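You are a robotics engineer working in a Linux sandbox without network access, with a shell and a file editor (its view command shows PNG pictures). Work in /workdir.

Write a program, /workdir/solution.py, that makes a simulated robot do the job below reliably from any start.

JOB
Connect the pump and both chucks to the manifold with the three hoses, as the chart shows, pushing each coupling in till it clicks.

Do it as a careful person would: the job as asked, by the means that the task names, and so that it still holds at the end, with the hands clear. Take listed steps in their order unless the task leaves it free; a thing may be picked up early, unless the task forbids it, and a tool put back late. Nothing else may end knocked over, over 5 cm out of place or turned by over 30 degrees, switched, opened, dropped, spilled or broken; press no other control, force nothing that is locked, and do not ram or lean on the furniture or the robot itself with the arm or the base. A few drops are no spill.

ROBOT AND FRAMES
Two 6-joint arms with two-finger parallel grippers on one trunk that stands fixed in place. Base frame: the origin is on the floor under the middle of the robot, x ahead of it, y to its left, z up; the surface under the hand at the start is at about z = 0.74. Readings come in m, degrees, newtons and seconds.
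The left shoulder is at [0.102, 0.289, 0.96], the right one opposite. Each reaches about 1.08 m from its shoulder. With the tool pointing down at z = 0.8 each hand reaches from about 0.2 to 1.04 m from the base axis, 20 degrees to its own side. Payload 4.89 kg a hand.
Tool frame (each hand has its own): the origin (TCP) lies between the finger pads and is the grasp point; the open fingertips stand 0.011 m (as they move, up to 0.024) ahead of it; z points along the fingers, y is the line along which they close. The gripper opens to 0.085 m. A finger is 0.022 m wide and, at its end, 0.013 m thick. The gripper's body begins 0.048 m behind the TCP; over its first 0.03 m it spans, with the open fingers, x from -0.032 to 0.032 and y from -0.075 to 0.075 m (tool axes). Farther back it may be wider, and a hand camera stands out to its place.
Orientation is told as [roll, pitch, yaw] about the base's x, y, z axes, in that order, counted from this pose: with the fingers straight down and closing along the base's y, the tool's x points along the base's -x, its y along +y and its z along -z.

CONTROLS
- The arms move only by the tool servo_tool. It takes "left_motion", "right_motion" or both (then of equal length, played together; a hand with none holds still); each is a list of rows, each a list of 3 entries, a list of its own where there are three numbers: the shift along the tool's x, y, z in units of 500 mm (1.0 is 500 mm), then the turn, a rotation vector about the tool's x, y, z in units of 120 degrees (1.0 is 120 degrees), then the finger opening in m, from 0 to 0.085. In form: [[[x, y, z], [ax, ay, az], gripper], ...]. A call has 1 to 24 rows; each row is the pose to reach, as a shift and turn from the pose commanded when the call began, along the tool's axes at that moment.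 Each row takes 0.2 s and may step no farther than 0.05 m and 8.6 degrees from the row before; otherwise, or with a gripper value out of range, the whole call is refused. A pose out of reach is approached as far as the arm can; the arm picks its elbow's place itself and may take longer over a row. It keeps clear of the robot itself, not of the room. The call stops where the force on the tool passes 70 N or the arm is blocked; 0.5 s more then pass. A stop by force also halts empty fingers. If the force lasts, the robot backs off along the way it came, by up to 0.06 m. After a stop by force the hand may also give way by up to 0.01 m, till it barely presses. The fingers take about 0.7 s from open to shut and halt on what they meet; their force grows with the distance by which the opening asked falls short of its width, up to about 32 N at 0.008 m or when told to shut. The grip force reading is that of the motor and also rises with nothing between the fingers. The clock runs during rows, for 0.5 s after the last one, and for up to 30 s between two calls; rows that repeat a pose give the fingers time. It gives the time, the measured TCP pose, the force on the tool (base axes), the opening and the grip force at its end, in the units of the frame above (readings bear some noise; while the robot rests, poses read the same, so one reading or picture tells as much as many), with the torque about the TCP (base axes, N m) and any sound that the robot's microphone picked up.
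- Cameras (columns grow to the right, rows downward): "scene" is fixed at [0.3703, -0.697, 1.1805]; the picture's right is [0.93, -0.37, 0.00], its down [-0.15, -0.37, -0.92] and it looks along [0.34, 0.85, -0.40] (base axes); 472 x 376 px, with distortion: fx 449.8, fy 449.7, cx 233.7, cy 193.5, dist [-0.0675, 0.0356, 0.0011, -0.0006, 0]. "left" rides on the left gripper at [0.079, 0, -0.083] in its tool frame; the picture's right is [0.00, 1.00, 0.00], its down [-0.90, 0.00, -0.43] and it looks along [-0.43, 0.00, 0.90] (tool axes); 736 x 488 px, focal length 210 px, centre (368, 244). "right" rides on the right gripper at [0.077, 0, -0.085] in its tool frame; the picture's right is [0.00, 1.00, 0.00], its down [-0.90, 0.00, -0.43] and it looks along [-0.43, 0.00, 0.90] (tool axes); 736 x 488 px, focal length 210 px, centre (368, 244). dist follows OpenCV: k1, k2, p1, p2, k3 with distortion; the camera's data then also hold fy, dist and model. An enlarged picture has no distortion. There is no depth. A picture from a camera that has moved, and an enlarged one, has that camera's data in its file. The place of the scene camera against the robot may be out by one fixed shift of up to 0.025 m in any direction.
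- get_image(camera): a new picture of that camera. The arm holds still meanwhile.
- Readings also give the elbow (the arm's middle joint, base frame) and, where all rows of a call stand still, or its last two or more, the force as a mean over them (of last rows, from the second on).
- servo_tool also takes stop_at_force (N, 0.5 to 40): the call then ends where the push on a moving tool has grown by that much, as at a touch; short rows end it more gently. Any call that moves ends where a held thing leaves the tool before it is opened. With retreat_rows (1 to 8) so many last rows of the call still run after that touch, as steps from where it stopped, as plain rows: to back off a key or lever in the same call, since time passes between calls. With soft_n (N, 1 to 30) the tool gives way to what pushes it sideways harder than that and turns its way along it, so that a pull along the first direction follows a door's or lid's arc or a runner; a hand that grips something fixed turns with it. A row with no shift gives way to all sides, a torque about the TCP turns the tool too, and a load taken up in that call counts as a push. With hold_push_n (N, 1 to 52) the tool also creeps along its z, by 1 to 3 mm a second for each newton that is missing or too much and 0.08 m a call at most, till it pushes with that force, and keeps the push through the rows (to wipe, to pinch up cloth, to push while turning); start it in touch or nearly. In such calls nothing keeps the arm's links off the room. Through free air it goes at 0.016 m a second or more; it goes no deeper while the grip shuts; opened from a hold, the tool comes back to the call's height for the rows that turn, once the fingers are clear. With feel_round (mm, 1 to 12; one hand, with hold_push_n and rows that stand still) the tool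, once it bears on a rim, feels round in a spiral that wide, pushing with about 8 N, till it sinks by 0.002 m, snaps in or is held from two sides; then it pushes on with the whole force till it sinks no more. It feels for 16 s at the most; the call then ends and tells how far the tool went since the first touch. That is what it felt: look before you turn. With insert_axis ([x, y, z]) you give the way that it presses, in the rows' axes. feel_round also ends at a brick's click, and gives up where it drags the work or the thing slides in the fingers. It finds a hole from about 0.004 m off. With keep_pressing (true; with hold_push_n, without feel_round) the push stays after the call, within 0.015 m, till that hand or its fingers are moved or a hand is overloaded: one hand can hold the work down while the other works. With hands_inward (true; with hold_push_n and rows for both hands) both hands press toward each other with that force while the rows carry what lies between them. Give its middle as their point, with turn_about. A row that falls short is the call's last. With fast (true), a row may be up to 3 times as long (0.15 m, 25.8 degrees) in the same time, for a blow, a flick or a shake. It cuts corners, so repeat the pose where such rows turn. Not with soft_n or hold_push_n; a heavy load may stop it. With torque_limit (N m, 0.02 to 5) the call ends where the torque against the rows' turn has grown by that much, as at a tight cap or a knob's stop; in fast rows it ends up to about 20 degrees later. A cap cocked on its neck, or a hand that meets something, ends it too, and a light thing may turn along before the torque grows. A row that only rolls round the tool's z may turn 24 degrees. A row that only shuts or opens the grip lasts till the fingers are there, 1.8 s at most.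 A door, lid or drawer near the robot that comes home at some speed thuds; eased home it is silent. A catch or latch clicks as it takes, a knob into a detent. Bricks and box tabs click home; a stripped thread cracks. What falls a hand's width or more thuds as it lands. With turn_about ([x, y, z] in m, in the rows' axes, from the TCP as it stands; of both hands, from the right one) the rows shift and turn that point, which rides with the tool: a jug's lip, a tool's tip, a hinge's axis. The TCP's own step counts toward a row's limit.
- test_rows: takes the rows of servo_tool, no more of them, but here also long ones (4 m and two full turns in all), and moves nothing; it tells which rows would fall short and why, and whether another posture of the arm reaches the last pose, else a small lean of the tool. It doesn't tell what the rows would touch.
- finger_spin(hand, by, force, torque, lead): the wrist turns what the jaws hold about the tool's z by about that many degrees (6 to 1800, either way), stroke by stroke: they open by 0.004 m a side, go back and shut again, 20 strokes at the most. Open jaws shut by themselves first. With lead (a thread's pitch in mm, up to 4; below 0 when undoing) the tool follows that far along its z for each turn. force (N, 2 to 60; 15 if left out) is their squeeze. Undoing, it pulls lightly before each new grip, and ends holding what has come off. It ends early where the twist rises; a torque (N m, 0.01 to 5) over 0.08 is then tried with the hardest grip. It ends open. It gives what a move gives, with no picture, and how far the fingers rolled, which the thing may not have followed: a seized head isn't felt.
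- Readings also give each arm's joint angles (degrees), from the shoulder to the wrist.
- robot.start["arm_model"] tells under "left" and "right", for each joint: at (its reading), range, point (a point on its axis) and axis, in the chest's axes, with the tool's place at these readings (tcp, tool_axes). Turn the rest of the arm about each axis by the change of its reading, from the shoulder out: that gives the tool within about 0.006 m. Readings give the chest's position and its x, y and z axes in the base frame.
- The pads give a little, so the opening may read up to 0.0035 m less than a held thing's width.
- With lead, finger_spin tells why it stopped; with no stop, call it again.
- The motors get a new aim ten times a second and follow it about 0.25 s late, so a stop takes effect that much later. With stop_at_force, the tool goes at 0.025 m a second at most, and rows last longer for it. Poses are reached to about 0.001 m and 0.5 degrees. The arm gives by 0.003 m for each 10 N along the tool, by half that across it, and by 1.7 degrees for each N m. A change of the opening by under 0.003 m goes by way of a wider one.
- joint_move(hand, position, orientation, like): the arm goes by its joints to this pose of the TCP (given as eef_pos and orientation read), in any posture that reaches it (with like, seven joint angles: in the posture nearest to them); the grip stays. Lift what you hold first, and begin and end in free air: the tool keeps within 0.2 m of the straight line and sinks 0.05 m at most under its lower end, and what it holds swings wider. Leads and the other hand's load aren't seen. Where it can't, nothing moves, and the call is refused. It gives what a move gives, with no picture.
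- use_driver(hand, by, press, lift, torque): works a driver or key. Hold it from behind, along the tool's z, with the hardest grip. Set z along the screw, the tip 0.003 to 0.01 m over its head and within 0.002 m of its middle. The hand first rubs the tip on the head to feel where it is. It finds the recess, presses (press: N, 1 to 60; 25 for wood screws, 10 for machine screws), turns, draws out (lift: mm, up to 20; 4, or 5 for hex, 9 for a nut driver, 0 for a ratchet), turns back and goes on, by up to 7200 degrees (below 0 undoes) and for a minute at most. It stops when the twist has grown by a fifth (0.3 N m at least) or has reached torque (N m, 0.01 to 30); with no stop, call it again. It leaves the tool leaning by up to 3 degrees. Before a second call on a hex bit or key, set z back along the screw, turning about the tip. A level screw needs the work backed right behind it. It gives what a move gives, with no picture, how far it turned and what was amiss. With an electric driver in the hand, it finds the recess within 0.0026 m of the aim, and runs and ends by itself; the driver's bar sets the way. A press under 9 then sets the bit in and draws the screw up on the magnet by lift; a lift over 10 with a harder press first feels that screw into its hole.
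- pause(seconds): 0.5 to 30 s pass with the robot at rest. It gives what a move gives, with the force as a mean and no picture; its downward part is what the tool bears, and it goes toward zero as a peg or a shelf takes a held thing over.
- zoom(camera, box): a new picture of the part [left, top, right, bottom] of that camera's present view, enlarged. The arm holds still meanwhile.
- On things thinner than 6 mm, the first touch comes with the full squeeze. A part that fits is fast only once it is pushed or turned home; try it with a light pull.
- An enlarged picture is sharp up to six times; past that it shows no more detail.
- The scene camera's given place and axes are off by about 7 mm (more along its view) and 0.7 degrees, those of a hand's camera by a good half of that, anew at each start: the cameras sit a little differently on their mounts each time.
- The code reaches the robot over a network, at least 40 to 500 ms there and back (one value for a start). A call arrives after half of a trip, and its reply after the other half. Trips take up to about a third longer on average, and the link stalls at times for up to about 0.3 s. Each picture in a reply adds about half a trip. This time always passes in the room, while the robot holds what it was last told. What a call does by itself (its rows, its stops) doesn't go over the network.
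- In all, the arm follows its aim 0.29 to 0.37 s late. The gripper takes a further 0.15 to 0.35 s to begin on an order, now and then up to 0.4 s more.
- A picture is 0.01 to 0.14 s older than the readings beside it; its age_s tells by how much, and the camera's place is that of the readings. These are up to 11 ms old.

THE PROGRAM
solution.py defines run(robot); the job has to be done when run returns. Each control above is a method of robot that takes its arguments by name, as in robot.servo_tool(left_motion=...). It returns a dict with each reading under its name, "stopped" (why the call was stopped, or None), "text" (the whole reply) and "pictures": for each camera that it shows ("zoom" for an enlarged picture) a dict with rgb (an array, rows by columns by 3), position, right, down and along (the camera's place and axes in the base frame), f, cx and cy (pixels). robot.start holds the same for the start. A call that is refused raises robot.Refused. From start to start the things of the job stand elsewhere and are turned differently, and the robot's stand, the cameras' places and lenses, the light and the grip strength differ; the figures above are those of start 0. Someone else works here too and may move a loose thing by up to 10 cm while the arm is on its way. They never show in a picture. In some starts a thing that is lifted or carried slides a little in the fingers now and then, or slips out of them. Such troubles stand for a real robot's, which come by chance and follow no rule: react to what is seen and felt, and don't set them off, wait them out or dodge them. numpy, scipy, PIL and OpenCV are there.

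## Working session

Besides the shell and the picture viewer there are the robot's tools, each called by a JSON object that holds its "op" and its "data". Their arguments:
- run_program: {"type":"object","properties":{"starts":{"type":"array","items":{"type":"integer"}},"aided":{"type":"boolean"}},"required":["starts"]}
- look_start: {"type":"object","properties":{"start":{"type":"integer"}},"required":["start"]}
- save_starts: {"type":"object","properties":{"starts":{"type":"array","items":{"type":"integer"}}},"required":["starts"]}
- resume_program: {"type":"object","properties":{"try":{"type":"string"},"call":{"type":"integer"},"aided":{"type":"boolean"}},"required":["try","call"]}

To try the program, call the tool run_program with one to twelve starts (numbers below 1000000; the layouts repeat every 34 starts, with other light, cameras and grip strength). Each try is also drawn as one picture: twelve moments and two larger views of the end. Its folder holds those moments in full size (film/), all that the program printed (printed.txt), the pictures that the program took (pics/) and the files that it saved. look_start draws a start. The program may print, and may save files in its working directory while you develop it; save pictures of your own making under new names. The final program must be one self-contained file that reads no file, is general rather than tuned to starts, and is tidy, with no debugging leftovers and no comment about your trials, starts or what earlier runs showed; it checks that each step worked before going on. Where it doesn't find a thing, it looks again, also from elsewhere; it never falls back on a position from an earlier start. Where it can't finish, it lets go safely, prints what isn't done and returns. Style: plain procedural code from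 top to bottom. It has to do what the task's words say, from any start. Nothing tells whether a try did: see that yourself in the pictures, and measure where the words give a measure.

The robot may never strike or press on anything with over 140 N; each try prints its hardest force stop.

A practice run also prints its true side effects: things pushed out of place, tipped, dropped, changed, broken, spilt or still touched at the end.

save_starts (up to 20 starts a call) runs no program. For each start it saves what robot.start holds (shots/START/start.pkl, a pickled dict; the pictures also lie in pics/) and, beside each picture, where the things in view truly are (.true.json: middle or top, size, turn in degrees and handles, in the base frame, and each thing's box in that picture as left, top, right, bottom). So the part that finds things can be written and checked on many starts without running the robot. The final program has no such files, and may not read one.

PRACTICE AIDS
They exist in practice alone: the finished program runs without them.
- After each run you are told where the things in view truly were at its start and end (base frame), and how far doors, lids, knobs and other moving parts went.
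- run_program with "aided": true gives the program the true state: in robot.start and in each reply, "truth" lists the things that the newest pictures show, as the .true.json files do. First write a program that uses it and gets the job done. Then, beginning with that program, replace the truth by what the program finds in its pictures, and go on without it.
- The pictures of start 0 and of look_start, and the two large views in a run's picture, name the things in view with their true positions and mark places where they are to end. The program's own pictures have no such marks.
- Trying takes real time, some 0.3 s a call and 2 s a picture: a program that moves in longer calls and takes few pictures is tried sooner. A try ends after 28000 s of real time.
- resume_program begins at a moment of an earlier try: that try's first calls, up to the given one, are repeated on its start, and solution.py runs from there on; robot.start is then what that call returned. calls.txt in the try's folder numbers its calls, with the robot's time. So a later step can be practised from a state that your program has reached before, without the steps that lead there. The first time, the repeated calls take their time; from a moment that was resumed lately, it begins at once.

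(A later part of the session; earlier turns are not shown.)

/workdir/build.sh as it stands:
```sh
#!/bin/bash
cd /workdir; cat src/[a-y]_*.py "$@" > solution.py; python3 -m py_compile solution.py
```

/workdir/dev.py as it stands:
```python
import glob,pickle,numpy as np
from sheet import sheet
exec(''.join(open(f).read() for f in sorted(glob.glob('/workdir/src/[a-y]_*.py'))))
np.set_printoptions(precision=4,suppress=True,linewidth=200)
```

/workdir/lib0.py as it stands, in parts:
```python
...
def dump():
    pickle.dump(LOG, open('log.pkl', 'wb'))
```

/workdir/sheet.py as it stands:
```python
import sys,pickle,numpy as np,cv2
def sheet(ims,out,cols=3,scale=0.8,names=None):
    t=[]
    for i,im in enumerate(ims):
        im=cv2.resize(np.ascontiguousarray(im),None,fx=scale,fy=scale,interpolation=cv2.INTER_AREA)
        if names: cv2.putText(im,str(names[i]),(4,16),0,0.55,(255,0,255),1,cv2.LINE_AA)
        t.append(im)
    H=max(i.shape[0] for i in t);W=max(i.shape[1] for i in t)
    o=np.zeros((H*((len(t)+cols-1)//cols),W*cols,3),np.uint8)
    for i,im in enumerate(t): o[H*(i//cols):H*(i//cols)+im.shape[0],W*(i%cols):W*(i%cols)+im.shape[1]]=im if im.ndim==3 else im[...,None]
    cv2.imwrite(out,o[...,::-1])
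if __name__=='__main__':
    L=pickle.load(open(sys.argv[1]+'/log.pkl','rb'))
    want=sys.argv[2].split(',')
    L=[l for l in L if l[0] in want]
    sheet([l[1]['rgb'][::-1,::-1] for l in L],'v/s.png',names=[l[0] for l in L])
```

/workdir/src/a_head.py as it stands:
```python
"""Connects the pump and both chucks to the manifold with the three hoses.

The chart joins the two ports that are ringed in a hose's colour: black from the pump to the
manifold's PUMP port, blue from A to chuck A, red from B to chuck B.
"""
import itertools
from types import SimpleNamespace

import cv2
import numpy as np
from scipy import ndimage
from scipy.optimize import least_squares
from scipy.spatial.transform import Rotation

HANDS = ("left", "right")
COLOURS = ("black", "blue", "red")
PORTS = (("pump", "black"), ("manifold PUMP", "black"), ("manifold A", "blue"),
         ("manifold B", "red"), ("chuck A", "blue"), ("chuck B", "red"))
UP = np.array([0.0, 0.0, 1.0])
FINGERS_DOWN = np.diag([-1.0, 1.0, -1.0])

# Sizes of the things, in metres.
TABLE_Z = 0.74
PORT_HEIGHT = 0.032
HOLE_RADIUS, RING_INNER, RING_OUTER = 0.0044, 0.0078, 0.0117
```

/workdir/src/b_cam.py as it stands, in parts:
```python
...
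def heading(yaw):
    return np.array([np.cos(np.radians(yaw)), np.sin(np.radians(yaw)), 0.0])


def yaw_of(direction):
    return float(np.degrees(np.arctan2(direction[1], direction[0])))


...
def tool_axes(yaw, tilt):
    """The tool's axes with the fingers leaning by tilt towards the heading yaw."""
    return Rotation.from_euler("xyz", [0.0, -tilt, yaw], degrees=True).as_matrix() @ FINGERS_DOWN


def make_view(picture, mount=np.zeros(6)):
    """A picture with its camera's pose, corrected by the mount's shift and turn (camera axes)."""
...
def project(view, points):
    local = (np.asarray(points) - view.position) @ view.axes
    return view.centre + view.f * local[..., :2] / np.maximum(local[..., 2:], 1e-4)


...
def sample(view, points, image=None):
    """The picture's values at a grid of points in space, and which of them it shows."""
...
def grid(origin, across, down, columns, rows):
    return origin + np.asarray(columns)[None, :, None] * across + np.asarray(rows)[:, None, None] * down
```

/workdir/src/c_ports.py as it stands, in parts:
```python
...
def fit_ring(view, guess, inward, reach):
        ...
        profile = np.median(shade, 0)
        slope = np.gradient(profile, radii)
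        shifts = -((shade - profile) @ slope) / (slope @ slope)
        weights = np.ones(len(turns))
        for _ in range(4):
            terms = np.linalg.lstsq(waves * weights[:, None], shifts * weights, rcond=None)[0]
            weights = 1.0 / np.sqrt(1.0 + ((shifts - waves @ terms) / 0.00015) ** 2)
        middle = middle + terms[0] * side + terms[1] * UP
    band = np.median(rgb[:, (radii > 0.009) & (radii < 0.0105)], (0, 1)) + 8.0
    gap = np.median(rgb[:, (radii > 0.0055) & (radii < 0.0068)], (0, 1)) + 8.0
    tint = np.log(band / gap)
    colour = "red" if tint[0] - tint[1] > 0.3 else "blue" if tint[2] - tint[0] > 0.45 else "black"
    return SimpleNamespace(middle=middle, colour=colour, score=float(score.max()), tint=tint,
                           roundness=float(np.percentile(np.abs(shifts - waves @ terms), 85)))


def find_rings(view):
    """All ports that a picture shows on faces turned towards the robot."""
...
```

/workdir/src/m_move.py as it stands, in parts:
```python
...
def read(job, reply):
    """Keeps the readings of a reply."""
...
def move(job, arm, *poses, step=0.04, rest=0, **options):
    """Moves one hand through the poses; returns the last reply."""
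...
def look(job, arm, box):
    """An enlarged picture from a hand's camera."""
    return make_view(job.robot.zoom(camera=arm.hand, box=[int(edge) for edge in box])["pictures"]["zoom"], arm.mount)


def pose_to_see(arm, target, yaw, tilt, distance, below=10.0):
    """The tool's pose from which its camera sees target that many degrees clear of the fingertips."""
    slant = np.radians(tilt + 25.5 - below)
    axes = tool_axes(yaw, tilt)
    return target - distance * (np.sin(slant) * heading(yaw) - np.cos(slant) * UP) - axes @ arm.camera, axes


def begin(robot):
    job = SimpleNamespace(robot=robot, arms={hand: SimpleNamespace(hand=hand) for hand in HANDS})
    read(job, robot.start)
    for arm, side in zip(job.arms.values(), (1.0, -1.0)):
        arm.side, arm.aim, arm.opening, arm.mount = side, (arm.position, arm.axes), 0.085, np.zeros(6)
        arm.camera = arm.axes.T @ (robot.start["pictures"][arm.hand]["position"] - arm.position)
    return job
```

View /workdir/v/s.png

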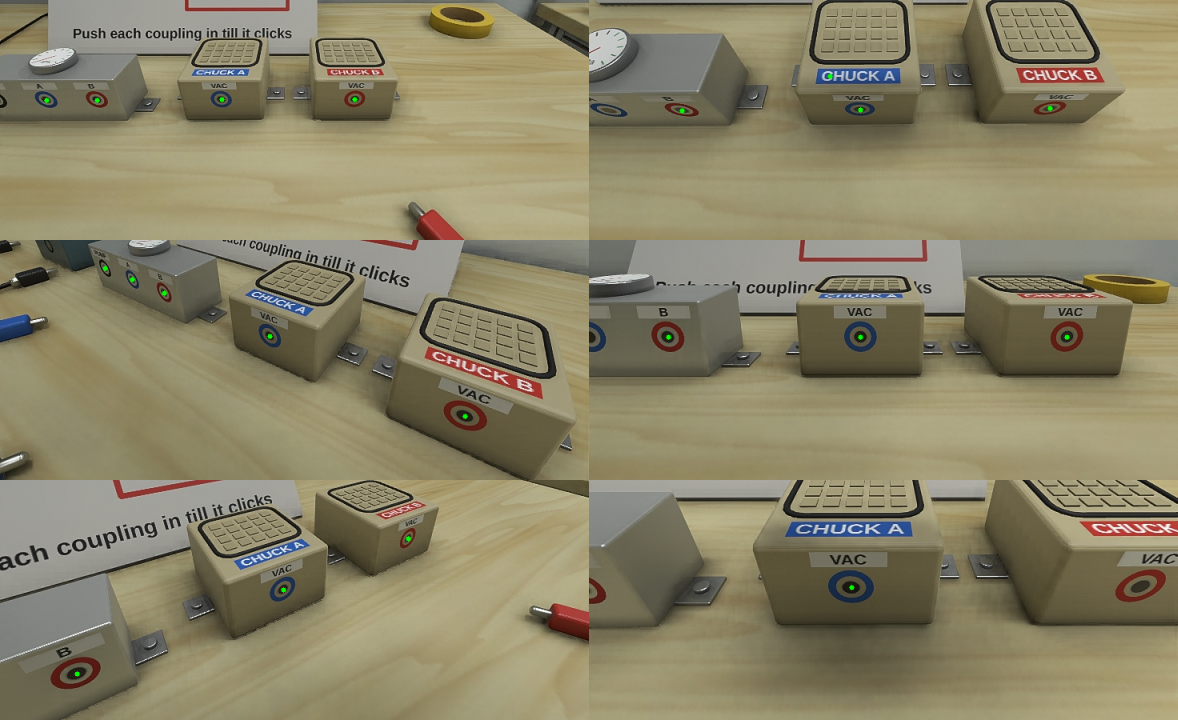

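```bash
cd /workdir; python3 - <<'EOF'
s=open('src/c_ports.py').read()
s=s.replace('''    band = np.median''','''    if np.percentile(np.abs(shifts - waves @ terms), 85) > 0.0003:
        return None
    band = np.median''')
s=s.replace('''SimpleNamespace(middle=middle, colour=colour, score=float(score.max()), tint=tint,
                           roundness=float(np.percentile(np.abs(shifts - waves @ terms), 85)))''','''SimpleNamespace(middle=middle, colour=colour, picture=view.picture, pixel=project(view, middle))''')
s+='''

def adjust(job, sightings):
    """Solves for the ports' places and both cameras' mounts from all (arm, ring) sightings."""
    groups = []
    for arm, ring in sightings:
        for group in groups:
            if group[0][1].colour == ring.colour and np.linalg.norm(group[0][1].middle - ring.middle) < 0.07:
                group.append((arm, ring))
                break
        else:
            groups.append([(arm, ring)])
    groups = [group for group in groups if len(group) >= 3]
    if not groups:
        return []
    guesses = np.array([np.median([ring.middle for _, ring in group], 0) for group in groups])

    def misfit(unknowns):
        mounts, places = dict(zip(HANDS, unknowns[:12].reshape(2, 6))), unknowns[12:].reshape(-1, 3)
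        pixels = [(project(make_view(ring.picture, mounts[arm.hand]), place) - ring.pixel) / 0.3
                  for group, place in zip(groups, places) for arm, ring in group]
        return np.concatenate(pixels + [unknowns[:12] / 0.012, (places - guesses).ravel() / 0.05])

    unknowns = np.concatenate([job.arms[hand].mount for hand in HANDS] + [guesses.ravel()])
    for loss in ("soft_l1", "cauchy"):
        unknowns = least_squares(misfit, unknowns, loss=loss, x_scale=0.001, max_nfev=40).x
    for hand, mount in zip(HANDS, unknowns[:12].reshape(2, 6)):
        job.arms[hand].mount = mount
    ports = [SimpleNamespace(middle=place, colour=group[0][1].colour)
             for group, place in zip(groups, unknowns[12:].reshape(-1, 3))]
    return sorted(ports, key=lambda port: -port.middle[1])
'''
open('src/c_ports.py','w').write(s)
EOF
cat > src/n_survey.py <<'EOF'


# ---------------------------------------------------------------- finding the ports

def park(job, arm):
    """Takes a hand up and out to its own side."""
    height = max(arm.position[2], TABLE_Z + 0.2)
    move(job, arm, (np.append(arm.position[:2], height), arm.aim[1]),
         (np.array([0.6, 0.47 * arm.side, TABLE_Z + 0.3]), tool_axes(0, 10)))


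def see_rings(job, arm, pose):
    move(job, arm, pose, rest=1)
    return [(arm, ring) for ring in find_rings(look(job, arm, WIDE_BOX))]


def survey(job):
    """Looks at the ports from several sides with each hand; True once all six are known."""
    sightings = []
    for arm in job.arms.values():
        park(job, arm)
    for back, outward, swing in ((0.0, 0.0, 32.0), (0.06, 0.12, 24.0), (-0.06, -0.1, 38.0)):
        for arm in job.arms.values():
            stand = np.array([0.68 - back, 0.08 + (0.2 + outward) * arm.side, TABLE_Z + 0.21])
            first = see_rings(job, arm, (stand, tool_axes(0, 35)))
            sightings += first
            if first:
                outermost = max((ring.middle for _, ring in first), key=lambda middle: middle[1] * arm.side)
                target = outermost - 0.13 * arm.side * heading(90)
                for yaw, tilt, distance in ((0, 12, 0.24), (swing, 35, 0.25), (0, 52, 0.22), (-swing, 35, 0.25)):
                    sightings += see_rings(job, arm, pose_to_see(arm, target, yaw, tilt, distance))
            park(job, arm)
        ports = adjust(job, sightings)
        if [port.colour for port in ports] == [colour for _, colour in PORTS]:
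            job.row = np.mean([port.middle for port in ports], 0)
            job.inward = heading(yaw_of(ports[0].middle - ports[-1].middle) - 90)
            for port, (name, _) in zip(ports, PORTS):
                port.name, port.joined = name, False
            job.ports = ports
            return True
    return False
EOF
cat >> src/a_head.py <<'EOF'

WIDE_BOX = (158, 2, 578, 280)
EOF
cat > t2.py <<'EOF'
from dev import *
import time
for n in (0,4,7,17):
    L=pickle.load(open(f'runs/006_start{n}/log.pkl','rb'))
    job=SimpleNamespace(arms={h:SimpleNamespace(hand=h,mount=np.zeros(6)) for h in HANDS})
    S=[]
    for i,(h,p,s) in enumerate(L):
        if i%6!=5: S+=[(job.arms[h],r) for r in find_rings(make_view(p))]
    t=time.time();P=adjust(job,S)
    print(n,len(S),round(time.time()-t,1),[(a.mount*1e3).round(1) for a in job.arms.values()])
    print('      ',' '.join(str((q.middle*1e3).round(1)) for q in P))
EOF
python3 t2.py
cat > exp2.py <<'EOF'

import pickle
LOG=[]
def brief(arm,r,tag=''):
    h=arm.hand
    extra=[l for l in r['text'].split('\n') if not l.startswith(('left','right','chest','clock'))]
    print(tag,r['clock'],r[h+'_eef_pos'],r[h+'_orientation'],arm.force,r[h+'_moment'],r[h+'_gripper_width'],r['stopped'],extra,[k for k in r if not k.startswith(('left','right','chest','clock','text','pict','stop','truth'))])
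def snap(job,arm,n,box):
    r=job.robot.zoom(camera=arm.hand,box=box)
    LOG.append((n,r['pictures']['zoom'],dict(mount=arm.mount,pos=arm.position,axes=arm.axes,truth=r.get('truth'))))
    return r['truth']
def run(robot):
    job=begin(robot)
    print(survey(job),[p.middle.round(4) for p in job.ports])
    arm=job.arms['left']; T=20
    for c,yaw,port,err in (([0.725,0.196,0.7485],-25,job.ports[2],[0,0,0]),([0.786,0.312,0.7485],-6,job.ports[1],[0,0.002,0])):
        c=np.array(c); a=heading(yaw); off=-0.014; up=0.020
        g=c+a*off+[0,0,up]; R=tool_axes(yaw,T); arm.opening=0.04
        move(job,arm,(g-a*0.0+[0,0,0.07],R))
        snap(job,arm,'hover',[286,130,450,239])
        r=move(job,arm,(g,R)); brief(arm,r,'at')
        arm.opening=0.0
        r=move(job,arm,(g,R),rest=2); brief(arm,r,'closed')
        snap(job,arm,'closed',[297,215,439,309])
        r=move(job,arm,(g+[-0.03,0,0.05],R))
        R=tool_axes(0,T); pre=port.middle+[off-0.0215,0,up]+err
        r=move(job,arm,(pre+[-0.05,0,0.02],R),(pre+[-0.02,0,0],R),step=0.02); brief(arm,r,'pre')
        t=snap(job,arm,'pre',[297,215,439,309]); print([(x['name'],x['centre'],x['yaw'],x['tilt']) for x in t if 'coupling' in x['name']])
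        for k in range(14):
            r=move(job,arm,(pre+[-0.002+0.002*k,0,0],R),rest=2); brief(arm,r,'push')
            if arm.force[0]<-28: break
        t=snap(job,arm,'in',[297,215,439,309]); print([(x['name'],x['centre'],x['yaw'],x['tilt']) for x in t if 'coupling' in x['name']])
        p=arm.aim[0]
        for k in range(6):
            r=move(job,arm,(p-[0.002*k+0.002,0,0],R),rest=2); brief(arm,r,'pull')
            if arm.force[0]>8: break
        arm.opening=0.035
        r=move(job,arm,(arm.position,R),rest=2)
        r=move(job,arm,(arm.position+[-0.02,0,0.06],R))
        t=snap(job,arm,'up',[266,150,470,285]); print([(x['name'],x['centre'],x['yaw'],x['tilt']) for x in t if 'coupling' in x['name']])
    pickle.dump(LOG,open('log.pkl','wb'))
EOF
./build.sh exp2.py
```

```text
0 36 1.8 [array([ 7. ,  7.9, -1.5, -5.1,  0.2, -4.3]), array([ 0.9, -0.1, -0.3,  0.3, -2.2, -0.8])]
       [820.9 348.9 772.5] [820.8 204.6 772.4] [820.9 149.7 772.3] [820.9  94.8 772.2] [821.2 -39.9 772. ] [ 821.3 -185.   771.8]
4 41 2.0 [array([-0.5, -0.5, -0.2,  3.1, -1.2, -9. ]), array([-3. , -1.3,  9.3,  2.3, -1.9, -3.9])]
       [892.  348.5 770.6] [891.7 203.7 771.2] [891.7 148.8 771.3] [891.7  94.  771.4] [891.6 -40.8 771.7] [ 891.4 -185.5  772. ]
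7 40 2.4 [array([-0.6,  0.3, 12.2,  1.7, -2.1,  2.8]), array([ -1.2,   0.7,   7.6,   5.2, -10.9,   6.8])]
       [891.3 349.7 772.6] [891.7 204.2 772.2] [891.7 149.1 772.1] [891.5  94.  772. ] [891.4 -40.9 771.8] [ 891.4 -186.1  771.4]
17 39 2.1 [array([-1.8,  2.3,  1.8,  7.9, -0.7, -2.2]), array([ 3.1,  1.9,  2.7, -0.5,  9.6, -3.8])]
       [820.6 207.5 771.8] [820.7  62.7 772. ] [820.7   7.7 772.1] [820.8 -47.3 772.1] [ 821.  -181.9  772.4] [ 821.3 -326.8  772.6]
```

{"op": "run_program", "data": {"starts": [0], "aided": true}}

```text
start 0: the program ran to its end; ended at 118 s after 78 calls; force stops 0; side effects: none; picture: runs/007_start0/film.png
truly, at the start (base frame, m): black hose middle [0.668, 0.409, 0.744]; black coupling middle [0.803, 0.481, 0.748], turned -96.0 degrees; black coupling middle [0.786, 0.312, 0.748], turned -96.0 degrees; blue hose middle [0.574, 0.173, 0.744]; blue coupling middle [0.725, 0.196, 0.748], turned -115.0 degrees; blue coupling middle [0.652, 0.042, 0.748], turned -115.0 degrees; red hose middle [0.544, -0.21, 0.744]; red coupling middle [0.615, -0.075, 0.748], turned -62.0 degrees; red coupling middle [0.696, -0.225, 0.748], turned -62.0 degrees
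truly, at the end (base frame, m): black hose middle [0.672, 0.317, 0.744]; black coupling middle [0.786, 0.453, 0.748], turned -70.0 degrees; black coupling middle [0.799, 0.205, 0.748], turned -98.0 degrees; blue hose middle [0.625, 0.126, 0.747]; blue coupling middle [0.805, 0.15, 0.769], turned -92.0 degrees; blue coupling middle [0.66, -0.01, 0.748], turned -124.0 degrees; red hose middle [0.544, -0.21, 0.744]; red coupling middle [0.615, -0.075, 0.748], turned -62.0 degrees; red coupling middle [0.696, -0.225, 0.748], turned -62.0 degrees; hose chart middle [1.062, 0.053, 0.873], turned -90.0 degrees
71.0, 90), ('black coupling', [0.779, 0.207, 0.772], -90.0, 90), ('blue coupling', [0.805, 0.15, 0.769], -92.0, 98), ('blue coupling', [0.66, -0.01, 0.748], -124.0, 90), ('red coupling', [0.615, -0.075, 0.748], -62.0, 90), ('red coupling', [0.696, -0.225, 0.748], -62.0, 90)]
push 94.5 [0.7837, 0.2064, 0.7916] [0.0, -20.1, 0.0] [ 0.16 -0.06 -0.47] [-0.02, -0.02, -0.02] 0.0169 None [] []
push 96.0 [0.7857, 0.2066, 0.7916] [0.0, -20.0, 0.0] [ 0.11 -0.16 -0.06] [0.02, 0.0, -0.03] 0.0169 None [] []
push 97.5 [0.786, 0.2064, 0.7916] [0.0, -19.7, 0.0] [-5.96  0.14  0.62] [0.0, 0.14, 0.01] 0.0169 None [] []
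push 99.0 [0.7862, 0.2063, 0.7917] [0.0, -19.5, 0.0] [-9.8   1.19 -0.54] [0.0, 0.22, 0.05] 0.0169 None [] []
push 100.5 [0.7864, 0.2061, 0.7917] [0.1, -19.2, 0.0] [-17.39   1.3    2.11] [0.05, 0.25, 0.05] 0.0169 None [] []
push 102.0 [0.7866, 0.2058, 0.7914] [0.0, -19.0, 0.0] [-20.68   0.6    2.47] [0.02, 0.39, 0.06] 0.0169 None [] []
push 103.5 [0.7868, 0.2057, 0.7912] [0.0, -18.5, 0.0] [-26.79   0.49   2.09] [0.03, 0.53, 0.06] 0.0169 None [] []
push 105.0 [0.7868, 0.2057, 0.7913] [0.0, -18.2, 0.0] [-33.57   1.11   3.33] [0.04, 0.65, 0.06] 0.0169 None [] []
[('black coupling', [0.786, 0.453, 0.748], -70.0, 90), ('black coupling', [0.8, 0.206, 0.77], -90.0, 88), ('blue coupling', [0.805, 0.15, 0.769], -92.0, 98), ('blue coupling', [0.66, -0.01, 0.748], -124.0, 90), ('red coupling', [0.615, -0.075, 0.748], -62.0, 90), ('red coupling', [0.696, -0.225, 0.748], -62.0, 90)]
pull 106.8 [0.7867, 0.2058, 0.7912] [-0.1, -18.4, -0.1] [-28.63  -0.68   2.42] [-0.01, 0.56, 0.04] 0.0169 None [] []
pull 108.3 [0.7865, 0.2059, 0.7911] [-0.1, -18.8, -0.1] [-22.3   -1.16   1.13] [0.0, 0.44, 0.01] 0.0169 None [] []
pull 109.8 [0.7864, 0.206, 0.791] [-0.1, -19.0, -0.1] [-18.23  -0.17   0.32] [0.0, 0.36, -0.02] 0.0169 None [] []
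pull 111.3 [0.7864, 0.2062, 0.7909] [-0.1, -19.3, -0.1] [-11.35  -0.18  -0.64] [-0.01, 0.25, -0.01] 0.0169 None [] []
pull 112.8 [0.7861, 0.2063, 0.7909] [-0.1, -19.7, -0.1] [-3.66 -0.45 -1.34] [0.01, 0.14, -0.02] 0.0169 None [] []
pull 114.3 [0.7859, 0.2064, 0.7918] [0.0, -20.0, 0.0] [-0.6   0.05  0.06] [-0.01, -0.01, 0.01] 0.0169 None [] []
[('black coupling', [0.786, 0.453, 0.748], -70.0, 90), ('black coupling', [0.799, 0.205, 0.748], -98.0, 90), ('blue coupling', [0.805, 0.15, 0.769], -92.0, 98), ('blue coupling', [0.66, -0.01, 0.748], -124.0, 90), ('red coupling', [0.615, -0.075, 0.748], -62.0, 90), ('red coupling', [0.696, -0.225, 0.748], -62.0, 90)]
```

```bash
cd /workdir; head -32 runs/007_start0/printed.txt | cut -c1-330; python3 sheet.py runs/007_start0 closed,pre,in,up
```

```text
True [array([0.8206, 0.3494, 0.7721]), array([0.8208, 0.2046, 0.7719]), array([0.8208, 0.1496, 0.7719]), array([0.8208, 0.0945, 0.7719]), array([ 0.8209, -0.0403,  0.7718]), array([ 0.8212, -0.1854,  0.7716])]
at 49.0 [0.7125, 0.2018, 0.7696] [-0.2, -20.0, -24.8] [-0.2 -0.4 -0.3] [0.02, -0.02, 0.04] 0.04 None [] []
closed 51.1 [0.7127, 0.2019, 0.7691] [-0.2, -20.0, -24.8] [ 0.17  0.02 -0.02] [0.03, 0.01, -0.02] 0.0172 None [] []
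pre 54.9 [0.7658, 0.1499, 0.7925] [0.0, -19.9, -0.1] [-0.5 -0.9  0.6] [0.01, 0.03, 0.01] 0.0167 None [] []
[('black coupling', [0.803, 0.481, 0.748], -96.0, 90), ('black coupling', [0.786, 0.312, 0.748], -96.0, 90), ('blue coupling', [0.782, 0.15, 0.767], -90.0, 107), ('blue coupling', [0.653, 0.041, 0.748], -101.0, 90), ('red coupling', [0.615, -0.075, 0.748], -62.0, 90), ('red coupling', [0.696, -0.225, 0.748], -62.0, 90)]
push 56.8 [0.7832, 0.15, 0.7918] [0.0, -19.9, -0.1] [ 0.05 -0.19  0.  ] [0.0, 0.02, -0.01] 0.0167 None [] []
push 58.3 [0.7854, 0.1501, 0.7926] [0.0, -19.9, -0.1] [-0.11  0.11  0.07] [0.01, -0.01, -0.02] 0.0167 None [] []
push 59.8 [0.7866, 0.1494, 0.7921] [0.0, -19.7, -0.2] [-3.27 -0.59 -0.32] [-0.02, 0.08, -0.04] 0.017 None [] []
push 61.2 [0.7872, 0.1492, 0.792] [0.0, -19.6, -0.1] [-6.99  0.27  0.51] [0.01, 0.09, 0.0] 0.017 None [] []
push 62.8 [0.7884, 0.1494, 0.7927] [0.0, -19.4, -0.2] [-1.028e+01 -1.000e-02  1.290e+00] [-0.03, 0.18, -0.02] 0.017 None [] []
push 64.2 [0.789, 0.1491, 0.7927] [0.1, -19.2, -0.2] [-12.8    0.97   2.13] [0.02, 0.19, 0.03] 0.017 None [] []
push 65.7 [0.7905, 0.1493, 0.7928] [0.1, -19.2, -0.1] [-15.32   0.48   3.34] [0.03, 0.23, 0.02] 0.0169 None [] []
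push 67.2 [0.7913, 0.1493, 0.7931] [0.1, -18.8, -0.2] [-21.32   1.61   5.68] [0.02, 0.41, 0.0] 0.0169 None [] []
push 68.7 [0.7915, 0.1493, 0.7933] [0.2, -18.5, -0.2] [-27.14   2.17   6.69] [0.06, 0.55, 0.03] 0.0169 None [] []
push 70.2 [0.7917, 0.1491, 0.7934] [0.2, -18.3, -0.1] [-30.42   2.71   7.16] [0.06, 0.63, 0.09] 0.0169 None [] []
[('black coupling', [0.803, 0.481, 0.748], -96.0, 90), ('black coupling', [0.786, 0.312, 0.748], -96.0, 90), ('blue coupling', [0.807, 0.149, 0.767], -90.0, 105), ('blue coupling', [0.66, -0.01, 0.748], -124.0, 90), ('red coupling', [0.615, -0.075, 0.748], -62.0, 90), ('red coupling', [0.696, -0.225, 0.748], -62.0, 90)]
pull 72.2 [0.7918, 0.1491, 0.7933] [0.2, -18.5, -0.1] [-24.06   2.87   5.57] [0.06, 0.55, 0.08] 0.0169 None [] []
pull 73.6 [0.7917, 0.1492, 0.7932] [0.1, -18.8, -0.2] [-18.68   1.06   4.92] [0.07, 0.49, 0.03] 0.0169 None [] []
pull 75.1 [0.7917, 0.1492, 0.7931] [0.1, -18.9, -0.2] [-14.55   1.04   4.15] [0.02, 0.4, 0.04] 0.0169 None [] []
pull 76.6 [0.7916, 0.1492, 0.793] [0.1, -19.2, -0.1] [-7.62  0.65  2.74] [0.03, 0.33, -0.04] 0.0169 None [] []
pull 78.0 [0.7912, 0.1494, 0.7927] [-0.1, -19.5, -0.2] [-1.69 -1.49  2.24] [-0.03, 0.28, -0.05] 0.0169 None [] []
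pull 79.5 [0.7902, 0.1495, 0.7926] [-0.1, -19.9, -0.2] [ 3.4  -2.08 -0.14] [-0.04, 0.04, -0.08] 0.0169 None [] []
[('black coupling', [0.803, 0.481, 0.748], -96.0, 90), ('black coupling', [0.786, 0.312, 0.748], -96.0, 90), ('blue coupling', [0.805, 0.15, 0.769], -92.0, 98), ('blue coupling', [0.66, -0.01, 0.748], -124.0, 90), ('red coupling', [0.615, -0.075, 0.748], -62.0, 90), ('red coupling', [0.696, -0.225, 0.748], -62.0, 90)]
at 86.3 [0.7718, 0.3134, 0.7687] [-0.1, -20.1, -5.9] [-0.1 -1.2  0.3] [-0.03, -0.03, -0.03] 0.04 None [] []
closed 88.4 [0.772, 0.3137, 0.7688] [-0.1, -20.1, -5.9] [ 0.01  0.11 -0.15] [0.02, 0.02, 0.01] 0.0175 None [] []
pre 92.6 [0.7654, 0.2063, 0.7923] [0.0, -20.1, 0.0] [-0.4 -0.2  0.5] [0.02, -0.01, -0.03] 0.0175 None [] []
[('black coupling', [0.786, 0.453, 0.748], -71.0, 90), ('black coupling', [0.779, 0.207, 0.772], -90.0, 90), ('blue coupling', [0.805, 0.15, 0.769], -92.0, 98), ('blue coupling', [0.66, -0.01, 0.748], -124.0, 90), ('red coupling', [0.615, -0.075, 0.748], -62.0, 90), ('red coupling', [0.696, -0.225, 0.748], -62.0, 90)]
push 94.5 [0.7837, 0.2064, 0.7916] [0.0, -20.1, 0.0] [ 0.16 -0.06 -0.47] [-0.02, -0.02, -0.02] 0.0169 None [] []
push 96.0 [0.7857, 0.2066, 0.7916] [0.0, -20.0, 0.0] [ 0.11 -0.16 -0.06] [0.02, 0.0, -0.03] 0.0169 None [] []
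push 97.5 [0.786, 0.2064, 0.7916] [0.0, -19.7, 0.0] [-5.96  0.14  0.62] [0.0, 0.14, 0.01] 0.0169 None [] []
push 99.0 [0.7862, 0.2063, 0.7917] [0.0, -19.5, 0.0] [-9.8   1.19 -0.54] [0.0, 0.22, 0.05] 0.0169 None [] []
push 100.5 [0.7864, 0.2061, 0.7917] [0.1, -19.2, 0.0] [-17.39   1.3    2.11] [0.05, 0.25, 0.05] 0.0169 None [] []
```

View /workdir/v/s.png

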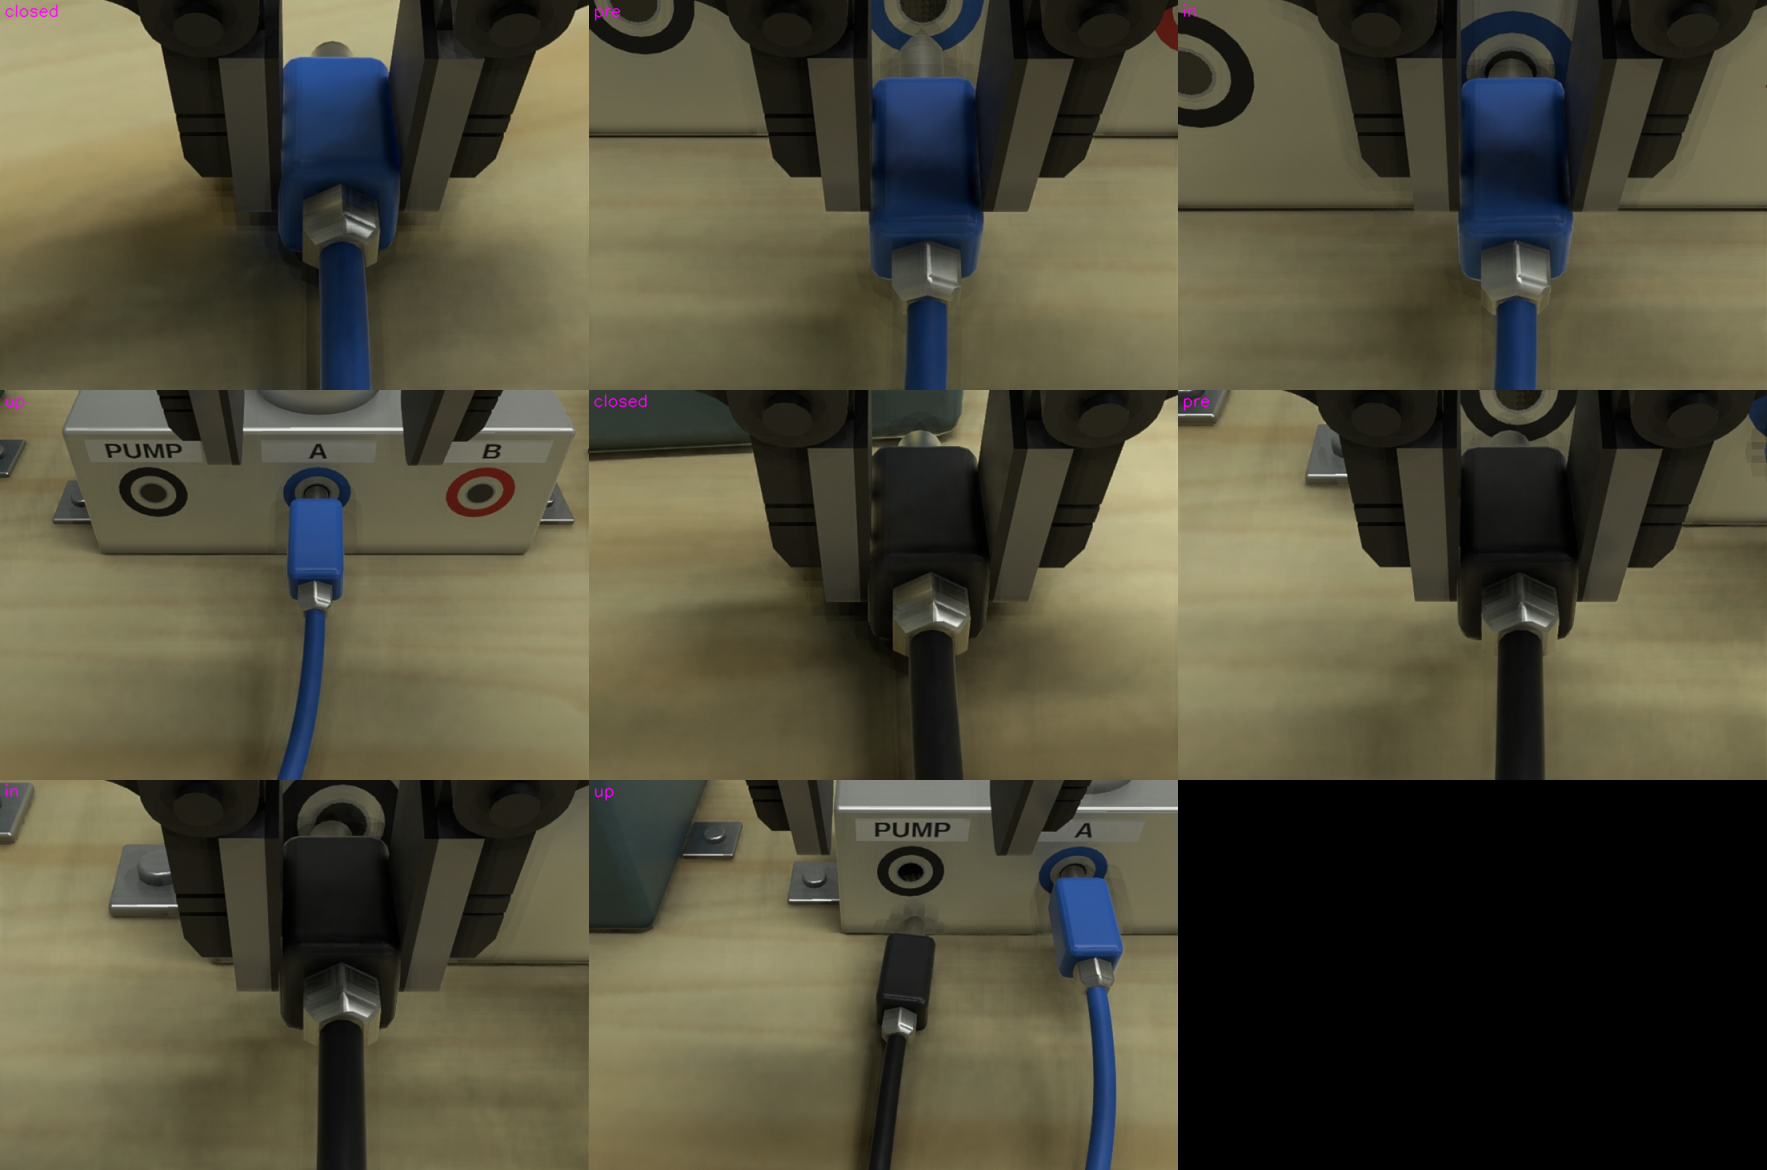

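```bash
cd /workdir; cat > devrun.py <<'EOF'

import pickle
LOG=[]
OUT=open('out.txt','w')
def say(*a):
    OUT.write(' '.join(str(x) for x in a)+'\n'); OUT.flush()
np.set_printoptions(precision=4,suppress=True,linewidth=200)
def brief(arm,r,tag=''):
    h=arm.hand
    extra=[l for l in r['text'].split('\n') if not l.startswith(('left_','right_','left joints','right joints','chest','clock'))]
    say(tag,r['clock'],r[h+'_eef_pos'],r[h+'_orientation'],arm.force.round(1),r[h+'_gripper_width'],r['stopped'] or '',extra or '',[k for k in r if not k.startswith(('left','right','chest','clock','text','pict','stop','truth'))] or '')
def snap(job,arm,n,box):
    r=job.robot.zoom(camera=arm.hand,box=box)
    LOG.append((n,r['pictures']['zoom'],dict(mount=arm.mount,pos=arm.position,axes=arm.axes,truth=r.get('truth'),width=arm.width)))
    return r.get('truth')
def nearest(truth,colour,p):
    return min((t for t in truth if t['name']==colour+' coupling'),key=lambda t:np.linalg.norm(np.array(t['centre'])-p))
def dump(): pickle.dump(LOG,open('log.pkl','wb'))
def box_on(arm,p,size):
    d=arm.axes.T@(p-arm.position)-arm.camera
    ax=np.array([[0,1,0],[-0.9026,0,-0.4304],[-0.4304,0,0.9026]]); q=ax@d
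    u,v=368+210.5*q[0]/q[2],244+210.5*q[1]/q[2]
    return [int(u-size/2),int(v-size/3),int(u+size/2),int(v+size/3)]
EOF
cat > exp3.py <<'EOF'
def run(robot):
    job=begin(robot)
    say(survey(job))
    arm=job.arms['right']
    c=np.array([0.696,-0.225,0.7485])
    for n,(yaw,tilt,d) in dict(top=(28,-15,0.14),side=(-62,42,0.17),rear=(28,25,0.15)).items():
        move(job,arm,pose_to_see(arm,c,yaw,tilt,d),rest=1); snap(job,arm,n,box_on(arm,c,123))
    park(job,arm); last=None
    T=20
    for hand,colour,c,port,err,mode in (('left','black',[0.786,0.312,0.7485],1,[0,0,0],0),('left','black',[0.786,0.453,0.7485],0,[0,0.001,0],0),('left','blue',[0.725,0.196,0.7485],2,[0,0,-0.001],0),('right','red',[0.696,-0.225,0.7485],5,[0,0.002,0.002],1),('right','blue',[0.66,-0.01,0.7485],4,[0,0,0],1)):
        arm=job.arms[hand]; port=job.ports[port]
        if last is not None and last is not arm: park(job,last)
        last=arm
        move(job,arm,(np.array(c)+[-0.02,0,0.15],tool_axes(0,10)))
        t=nearest(robot.get_image(camera=hand)['truth'],colour,c); c=np.array(t['centre']); c[2]=0.7485; yaw=t['yaw']+90
        say('---',colour,t['centre'],t['yaw'],t['tilt'],err,mode)
        a=heading(yaw); off=-0.014; up=0.020
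        g=c+a*off+[0,0,up]; R=tool_axes(yaw,T); arm.opening=0.035
        move(job,arm,(g-a*0.0+[0,0,0.06],R))
        snap(job,arm,'hover',box_on(arm,c,140))
        r=move(job,arm,(g,R))
        arm.opening=0.0
        r=move(job,arm,(g,R),rest=2); brief(arm,r,'closed')
        snap(job,arm,'closed',[297,215,439,309])
        r=move(job,arm,(g+[-0.03,0,0.05],R))
        R=tool_axes(0,T); pre=port.middle+[off-0.0215,0,up]
        r=move(job,arm,(pre+[-0.07,0,0.02],R),(pre+[-0.06,0,0],R),step=0.02)
        t=nearest(snap(job,arm,'far',[297,215,439,309]),colour,arm.position); say(t['centre'],t['yaw'],t['tilt'],arm.position)
        pitch=t['tilt']-90
        if abs(pitch)>2:
            tip=arm.axes.T@(np.array(t['centre'])+0.0215*np.array([np.cos(np.radians(pitch)),0,np.sin(np.radians(pitch))])-arm.position)
            R=tool_axes(0,T-pitch); pre=port.middle-R@tip
        pre=pre+err
        r=move(job,arm,(pre+[-0.005,0,0],R),step=0.02); brief(arm,r,'pre')
        t=nearest(snap(job,arm,'pre',[297,215,439,309]),colour,arm.position); say(t['centre'],t['yaw'],t['tilt'],port.middle)
        if mode==0:
          for k in range(11):
            r=move(job,arm,(pre+[0.003*k+0.003,0,0],R),rest=2); brief(arm,r,'push')
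            if arm.force[0]<-28: break
        else:
            r=move(job,arm,(arm.aim[0],R),rest=3,hold_push_n=22,feel_round=4,insert_axis=list(R.T@job.inward)); brief(arm,r,'feel')
        t=nearest(snap(job,arm,'in',[297,215,439,309]),colour,arm.position); say(t['centre'],t['yaw'],t['tilt'])
        p=arm.position
        r=move(job,arm,(p-[0.004,0,0],R),rest=2); brief(arm,r,'pull')
        r=move(job,arm,(p,R),rest=2); brief(arm,r,'relax')
        arm.opening=0.03
        r=move(job,arm,(arm.position,R),rest=2)
        r=move(job,arm,(arm.position+[-0.02,0,0.06],R))
        t=nearest(snap(job,arm,'up',[266,150,470,285]),colour,port.middle); say(t['centre'],t['yaw'],t['tilt'])
    dump()
EOF
./build.sh devrun.py exp3.py
```

```text
(no output)
```

{"op": "run_program", "data": {"starts": [0], "aided": true}}

```text
start 0: the program ran to its end; ended at 221 s after 150 calls; force stops 0; side effects: none; picture: runs/008_start0/film.png
truly, at the start (base frame, m): black hose middle [0.668, 0.409, 0.744]; black coupling middle [0.803, 0.481, 0.748], turned -96.0 degrees; black coupling middle [0.786, 0.312, 0.748], turned -96.0 degrees; blue hose middle [0.574, 0.173, 0.744]; blue coupling middle [0.725, 0.196, 0.748], turned -115.0 degrees; blue coupling middle [0.652, 0.042, 0.748], turned -115.0 degrees; red hose middle [0.544, -0.21, 0.744]; red coupling middle [0.615, -0.075, 0.748], turned -62.0 degrees; red coupling middle [0.696, -0.225, 0.748], turned -62.0 degrees
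truly, at the end (base frame, m): black hose middle [0.663, 0.315, 0.751]; black coupling middle [0.811, 0.349, 0.772], turned -90.0 degrees; black coupling middle [0.761, 0.301, 0.748], turned -61.0 degrees; blue hose middle [0.687, 0.055, 0.758]; blue coupling middle [0.811, 0.149, 0.772], turned -90.0 degrees; blue coupling middle [0.812, -0.041, 0.772], turned -90.0 degrees; red hose middle [0.621, -0.166, 0.75]; red coupling middle [0.623, -0.017, 0.748], turned -45.0 degrees; red coupling middle [0.812, -0.186, 0.772], turned -90.0 degrees; hose chart middle [1.062, 0.053, 0.873], turned -90.0 degrees
```

```bash
cd /workdir; cat runs/008_start0/out.txt
```

```text
True
--- black [0.786, 0.312, 0.748] -96.0 90 [0, 0, 0] 0
closed 67.7 [0.7717, 0.3143, 0.7699] [0.0, -20.3, -5.9] [-0.2 -0.   0.9] 0.0169   
[0.768, 0.304, 0.748] -99.0 90 [0.7411 0.3142 0.819 ]
pre 72.9 [0.7805, 0.2041, 0.7921] [0.0, -20.0, -0.1] [ 0.4 -0.3  1. ] 0.0002   
[0.768, 0.304, 0.748] -99.0 90 [0.8208 0.2047 0.7718]
push 74.8 [0.7884, 0.2042, 0.7922] [0.0, -20.0, -0.1] [-0.  -0.2 -0.2] 0.0002   
push 76.3 [0.7917, 0.2041, 0.792] [0.0, -20.0, -0.1] [-0.2 -0.4 -0.3] 0.0002   
push 77.8 [0.794, 0.2044, 0.7922] [0.0, -20.0, -0.1] [ 0.2 -0.2 -0.2] 0.0002   
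push 79.3 [0.7972, 0.2045, 0.792] [0.0, -20.0, -0.1] [-0.2  0.1 -0.2] 0.0002   
push 80.8 [0.8003, 0.2042, 0.7922] [0.0, -20.0, -0.1] [0.1 0.1 0.4] 0.0002   
push 82.2 [0.8027, 0.2046, 0.7921] [0.0, -20.0, 0.0] [-1.3  0.9  0.7] 0.0002   
push 83.7 [0.8029, 0.2047, 0.7922] [0.0, -19.5, -0.1] [-10.3  -0.3   1.7] 0.0002   
push 85.2 [0.8031, 0.2047, 0.7924] [0.0, -19.1, 0.0] [-20.3   3.1   3.1] 0.0002   
push 86.7 [0.8032, 0.2047, 0.7925] [0.0, -18.7, -0.1] [-27.8   1.7   3.8] 0.0002   
push 88.2 [0.8035, 0.2047, 0.7926] [0.0, -18.2, -0.1] [-38.1   3.4   6.3] 0.0002   
[0.768, 0.304, 0.748] -99.0 90
pull 90.1 [0.8, 0.2048, 0.7928] [0.0, -20.0, -0.1] [-0.6 -0.1  0.2] 0.0002   
relax 91.6 [0.8028, 0.205, 0.7926] [0.0, -19.9, 0.0] [-0.9  0.7 -0.2] 0.0002   
[0.768, 0.304, 0.748] -99.0 90
--- black [0.803, 0.481, 0.748] -96.0 90 [0, 0.001, 0] 0
closed 103.8 [0.7891, 0.483, 0.7689] [-0.1, -20.2, -5.9] [ 0.1 -0.2  0.1] 0.0166   
[0.739, 0.349, 0.772] -90.0 90 [0.7251 0.3488 0.7917]
pre 110.3 [0.7799, 0.3498, 0.7918] [0.2, -20.1, -0.3] [-0.4  0.6  0.4] 0.0166   
[0.794, 0.35, 0.771] -90.0 90 [0.8207 0.3491 0.772 ]
push 112.2 [0.7879, 0.3493, 0.7922] [0.0, -20.2, -0.1] [-1.  -1.6  1.3] 0.0166   
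push 113.7 [0.7901, 0.3493, 0.7925] [-0.1, -20.0, -0.1] [-3.3 -2.9  1.2] 0.0166   
push 115.2 [0.7926, 0.3491, 0.7924] [0.0, -20.0, 0.0] [-3.5 -1.9  0.5] 0.0166   
push 116.7 [0.7942, 0.3492, 0.7927] [-0.1, -19.8, -0.1] [-9.  -2.8  1.5] 0.0166   
push 118.2 [0.7973, 0.349, 0.7927] [-0.1, -19.7, -0.1] [-9.3 -2.3  1.2] 0.0166   
push 119.8 [0.7993, 0.3492, 0.7927] [-0.1, -19.7, 0.0] [-12.6  -2.6   1.8] 0.0166  ['heard: snap'] ['heard']
push 121.2 [0.7994, 0.3491, 0.7928] [-0.1, -19.4, 0.0] [-23.3  -2.4   3.1] 0.0166   
push 122.7 [0.7996, 0.349, 0.7929] [0.1, -19.0, 0.1] [-31.9   0.    4.1] 0.0166   
[0.813, 0.349, 0.772] -90.0 89
pull 124.6 [0.7978, 0.3491, 0.7922] [0.0, -20.4, 0.0] [ 7.7 -1.4 -3.4] 0.0166   
relax 126.1 [0.7978, 0.349, 0.7925] [0.0, -19.9, 0.0] [-3.2 -1.  -1.1] 0.0166   
[0.811, 0.349, 0.772] -90.0 90
--- blue [0.725, 0.196, 0.748] -115.0 90 [0, 0, -0.001] 0
closed 137.1 [0.7123, 0.2018, 0.7685] [0.1, -19.9, -25.2] [0.1 0.1 0.2] 0.0173   
[0.739, 0.15, 0.772] -90.0 90 [0.7248 0.1499 0.7921]
pre 142.8 [0.78, 0.1491, 0.7915] [0.1, -19.9, -0.3] [-1.1 -0.7 -0.4] 0.0167   
[0.795, 0.149, 0.771] -90.0 90 [0.8208 0.1498 0.7717]
push 144.7 [0.7881, 0.1492, 0.7918] [0.1, -20.0, -0.3] [-0.9 -0.3  1.3] 0.0167   
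push 146.2 [0.7905, 0.1493, 0.7919] [0.1, -20.0, -0.3] [-2.9 -0.9  2.9] 0.0167   
push 147.7 [0.7922, 0.1494, 0.7922] [0.1, -19.8, -0.3] [-5.1 -1.   2.1] 0.0167   
push 149.2 [0.7935, 0.149, 0.7923] [0.2, -19.7, -0.3] [-9.3  0.2  4.5] 0.0167   
push 150.7 [0.7974, 0.149, 0.7921] [0.1, -19.7, -0.3] [-9.1 -0.3  4.4] 0.0167  ['heard: snap'] ['heard']
push 152.2 [0.7983, 0.1492, 0.792] [0.1, -19.7, -0.1] [-13.9   0.9   5.6] 0.0167   
push 153.7 [0.7984, 0.1491, 0.7921] [0.1, -19.5, -0.1] [-24.    2.7   6.9] 0.0167   
push 155.2 [0.7986, 0.1491, 0.7921] [0.2, -19.1, -0.1] [-30.6   2.7   7.6] 0.0167   
[0.813, 0.149, 0.772] -90.0 89
pull 157.1 [0.7964, 0.1491, 0.7918] [0.0, -20.3, -0.1] [ 8.2 -0.4 -1.6] 0.0167   
relax 158.6 [0.7966, 0.1491, 0.792] [0.1, -19.9, -0.1] [-2.   1.1 -0.6] 0.0167   
[0.811, 0.149, 0.772] -90.0 90
--- red [0.696, -0.225, 0.748] -62.0 90 [0, 0.002, 0.002] 1
closed 174.3 [0.6811, -0.231, 0.7679] [-0.1, -20.0, 27.9] [ 0.1 -0.   0.1] 0.0167   
[0.74, -0.185, 0.771] -90.0 90 [ 0.7241 -0.185   0.7906]
pre 180.0 [0.7786, -0.1834, 0.7916] [-0.1, -19.8, 0.2] [ 0.2 -0.8  1.1] 0.017   
[0.795, -0.184, 0.772] -90.0 90 [ 0.8211 -0.1859  0.7714]
feel 187.9 [0.7972, -0.186, 0.7931] [0.3, -16.2, -0.1] [-7.5 -0.1  0.4] 0.017 stopped in row 4 (right hand): it sank and bears again, or is held from two sides; the commanded pose is now the measured one ['the right tool went since the first touch: [0.0137, -0.0028, 0.0014]', 'heard: snap', 'stopped in row 4 (right hand): it sank and bears again, or is held from two sides; the commanded pose is now the measured one'] ['the right tool went since the first touch', 'heard']
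[0.812, -0.186, 0.773] -90.0 87
pull 189.8 [0.7959, -0.1861, 0.7912] [0.2, -19.7, 0.0] [ 6.7  0.8 -4.2] 0.017   
relax 191.3 [0.7961, -0.186, 0.7915] [0.1, -19.1, 0.0] [-5.8 -0.6 -2.6] 0.017   
[0.812, -0.186, 0.772] -90.0 90
--- blue [0.668, -0.017, 0.748] -122.0 90 [0, 0, 0] 1
closed 202.4 [0.6568, -0.0095, 0.7685] [-0.1, -19.8, -32.0] [-0.1 -0.2 -0.1] 0.0172   
[0.739, -0.04, 0.771] -90.0 90 [ 0.7259 -0.0405  0.7914]
pre 208.3 [0.7809, -0.0408, 0.7915] [0.0, -19.9, 0.2] [-0.3  0.   0.6] 0.0172   
[0.795, -0.041, 0.772] -90.0 90 [ 0.8209 -0.0405  0.7716]
feel 214.3 [0.8001, -0.0406, 0.7933] [-0.9, -17.2, 0.2] [-6.7 -0.4  1.8] 0.0172 stopped in row 4 (right hand): it sank and bears again, or is held from two sides; the commanded pose is now the measured one ['the right tool went since the first touch: [0.0072, 0.0004, 0.0014]', 'heard: snap', 'stopped in row 4 (right hand): it sank and bears again, or is held from two sides; the commanded pose is now the measured one'] ['the right tool went since the first touch', 'heard']
[0.812, -0.041, 0.773] -90.0 87
pull 216.2 [0.7991, -0.041, 0.7918] [-0.2, -19.8, -0.2] [ 6.1 -0.6 -2.7] 0.0172   
relax 217.7 [0.7993, -0.0409, 0.7921] [-0.4, -19.3, -0.1] [-5.2 -2.  -0.4] 0.0172   
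[0.812, -0.041, 0.772] -90.0 90
```

```bash
cd /workdir; cat > t4.py <<'EOF'
from dev import *
L=pickle.load(open('runs/008_start0/log.pkl','rb'))
D={n:(p,s) for n,p,s in L[:3]}
c=np.array([0.696,-0.225,0.7485]);a=heading(28);s=heading(118)
ims=[]
def gridlines(im,nu,nv,k):
    im=np.ascontiguousarray(im.astype(np.uint8))
    for i in range(0,im.shape[1],5*k): cv2.line(im,(i,0),(i,12),(0,255,0)); cv2.putText(im,str(i//k+nu),(i+2,24),0,0.4,(0,0,255))
    for i in range(0,im.shape[0],5*k): cv2.line(im,(0,i),(12,i),(0,255,0)); cv2.putText(im,str(-(i//k+nv)),(14,i+4),0,0.4,(0,0,255))
    return im
k=10
for n,o,dn in (('top',c,-s),('top',c+0.0085*UP,-s),('side',c,-UP),('side',c+0.0085*s,-UP)):
    v=make_view(D[n][0],D[n][1]['mount'])
    im,_=sample(v,grid(o,a,dn,np.arange(-50*k,30*k)*1e-3/k,np.arange(-20*k,20*k)*1e-3/k))
    ims.append(gridlines(im,-50,-20,k)); print(n,(v.position-c)@a,(v.position-c)@s,(v.position-c)[2])
sheet(ims,'v/s.png',cols=2,scale=1)
print([n for n,p,s in L])
EOF
python3 t4.py
```

```text
top -0.0009185025781648305 0.000759998707227011 0.14097437231623067
top -0.0009185025781648305 0.000759998707227011 0.14097437231623067
side 0.0005351521177273456 0.14438966176225806 0.0915103826178697
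side 0.0005351521177273456 0.14438966176225806 0.0915103826178697
['top', 'side', 'rear', 'hover', 'closed', 'far', 'pre', 'in', 'up', 'hover', 'closed', 'far', 'pre', 'in', 'up', 'hover', 'closed', 'far', 'pre', 'in', 'up', 'hover', 'closed', 'far', 'pre', 'in', 'up', 'hover', 'closed', 'far', 'pre', 'in', 'up']
```

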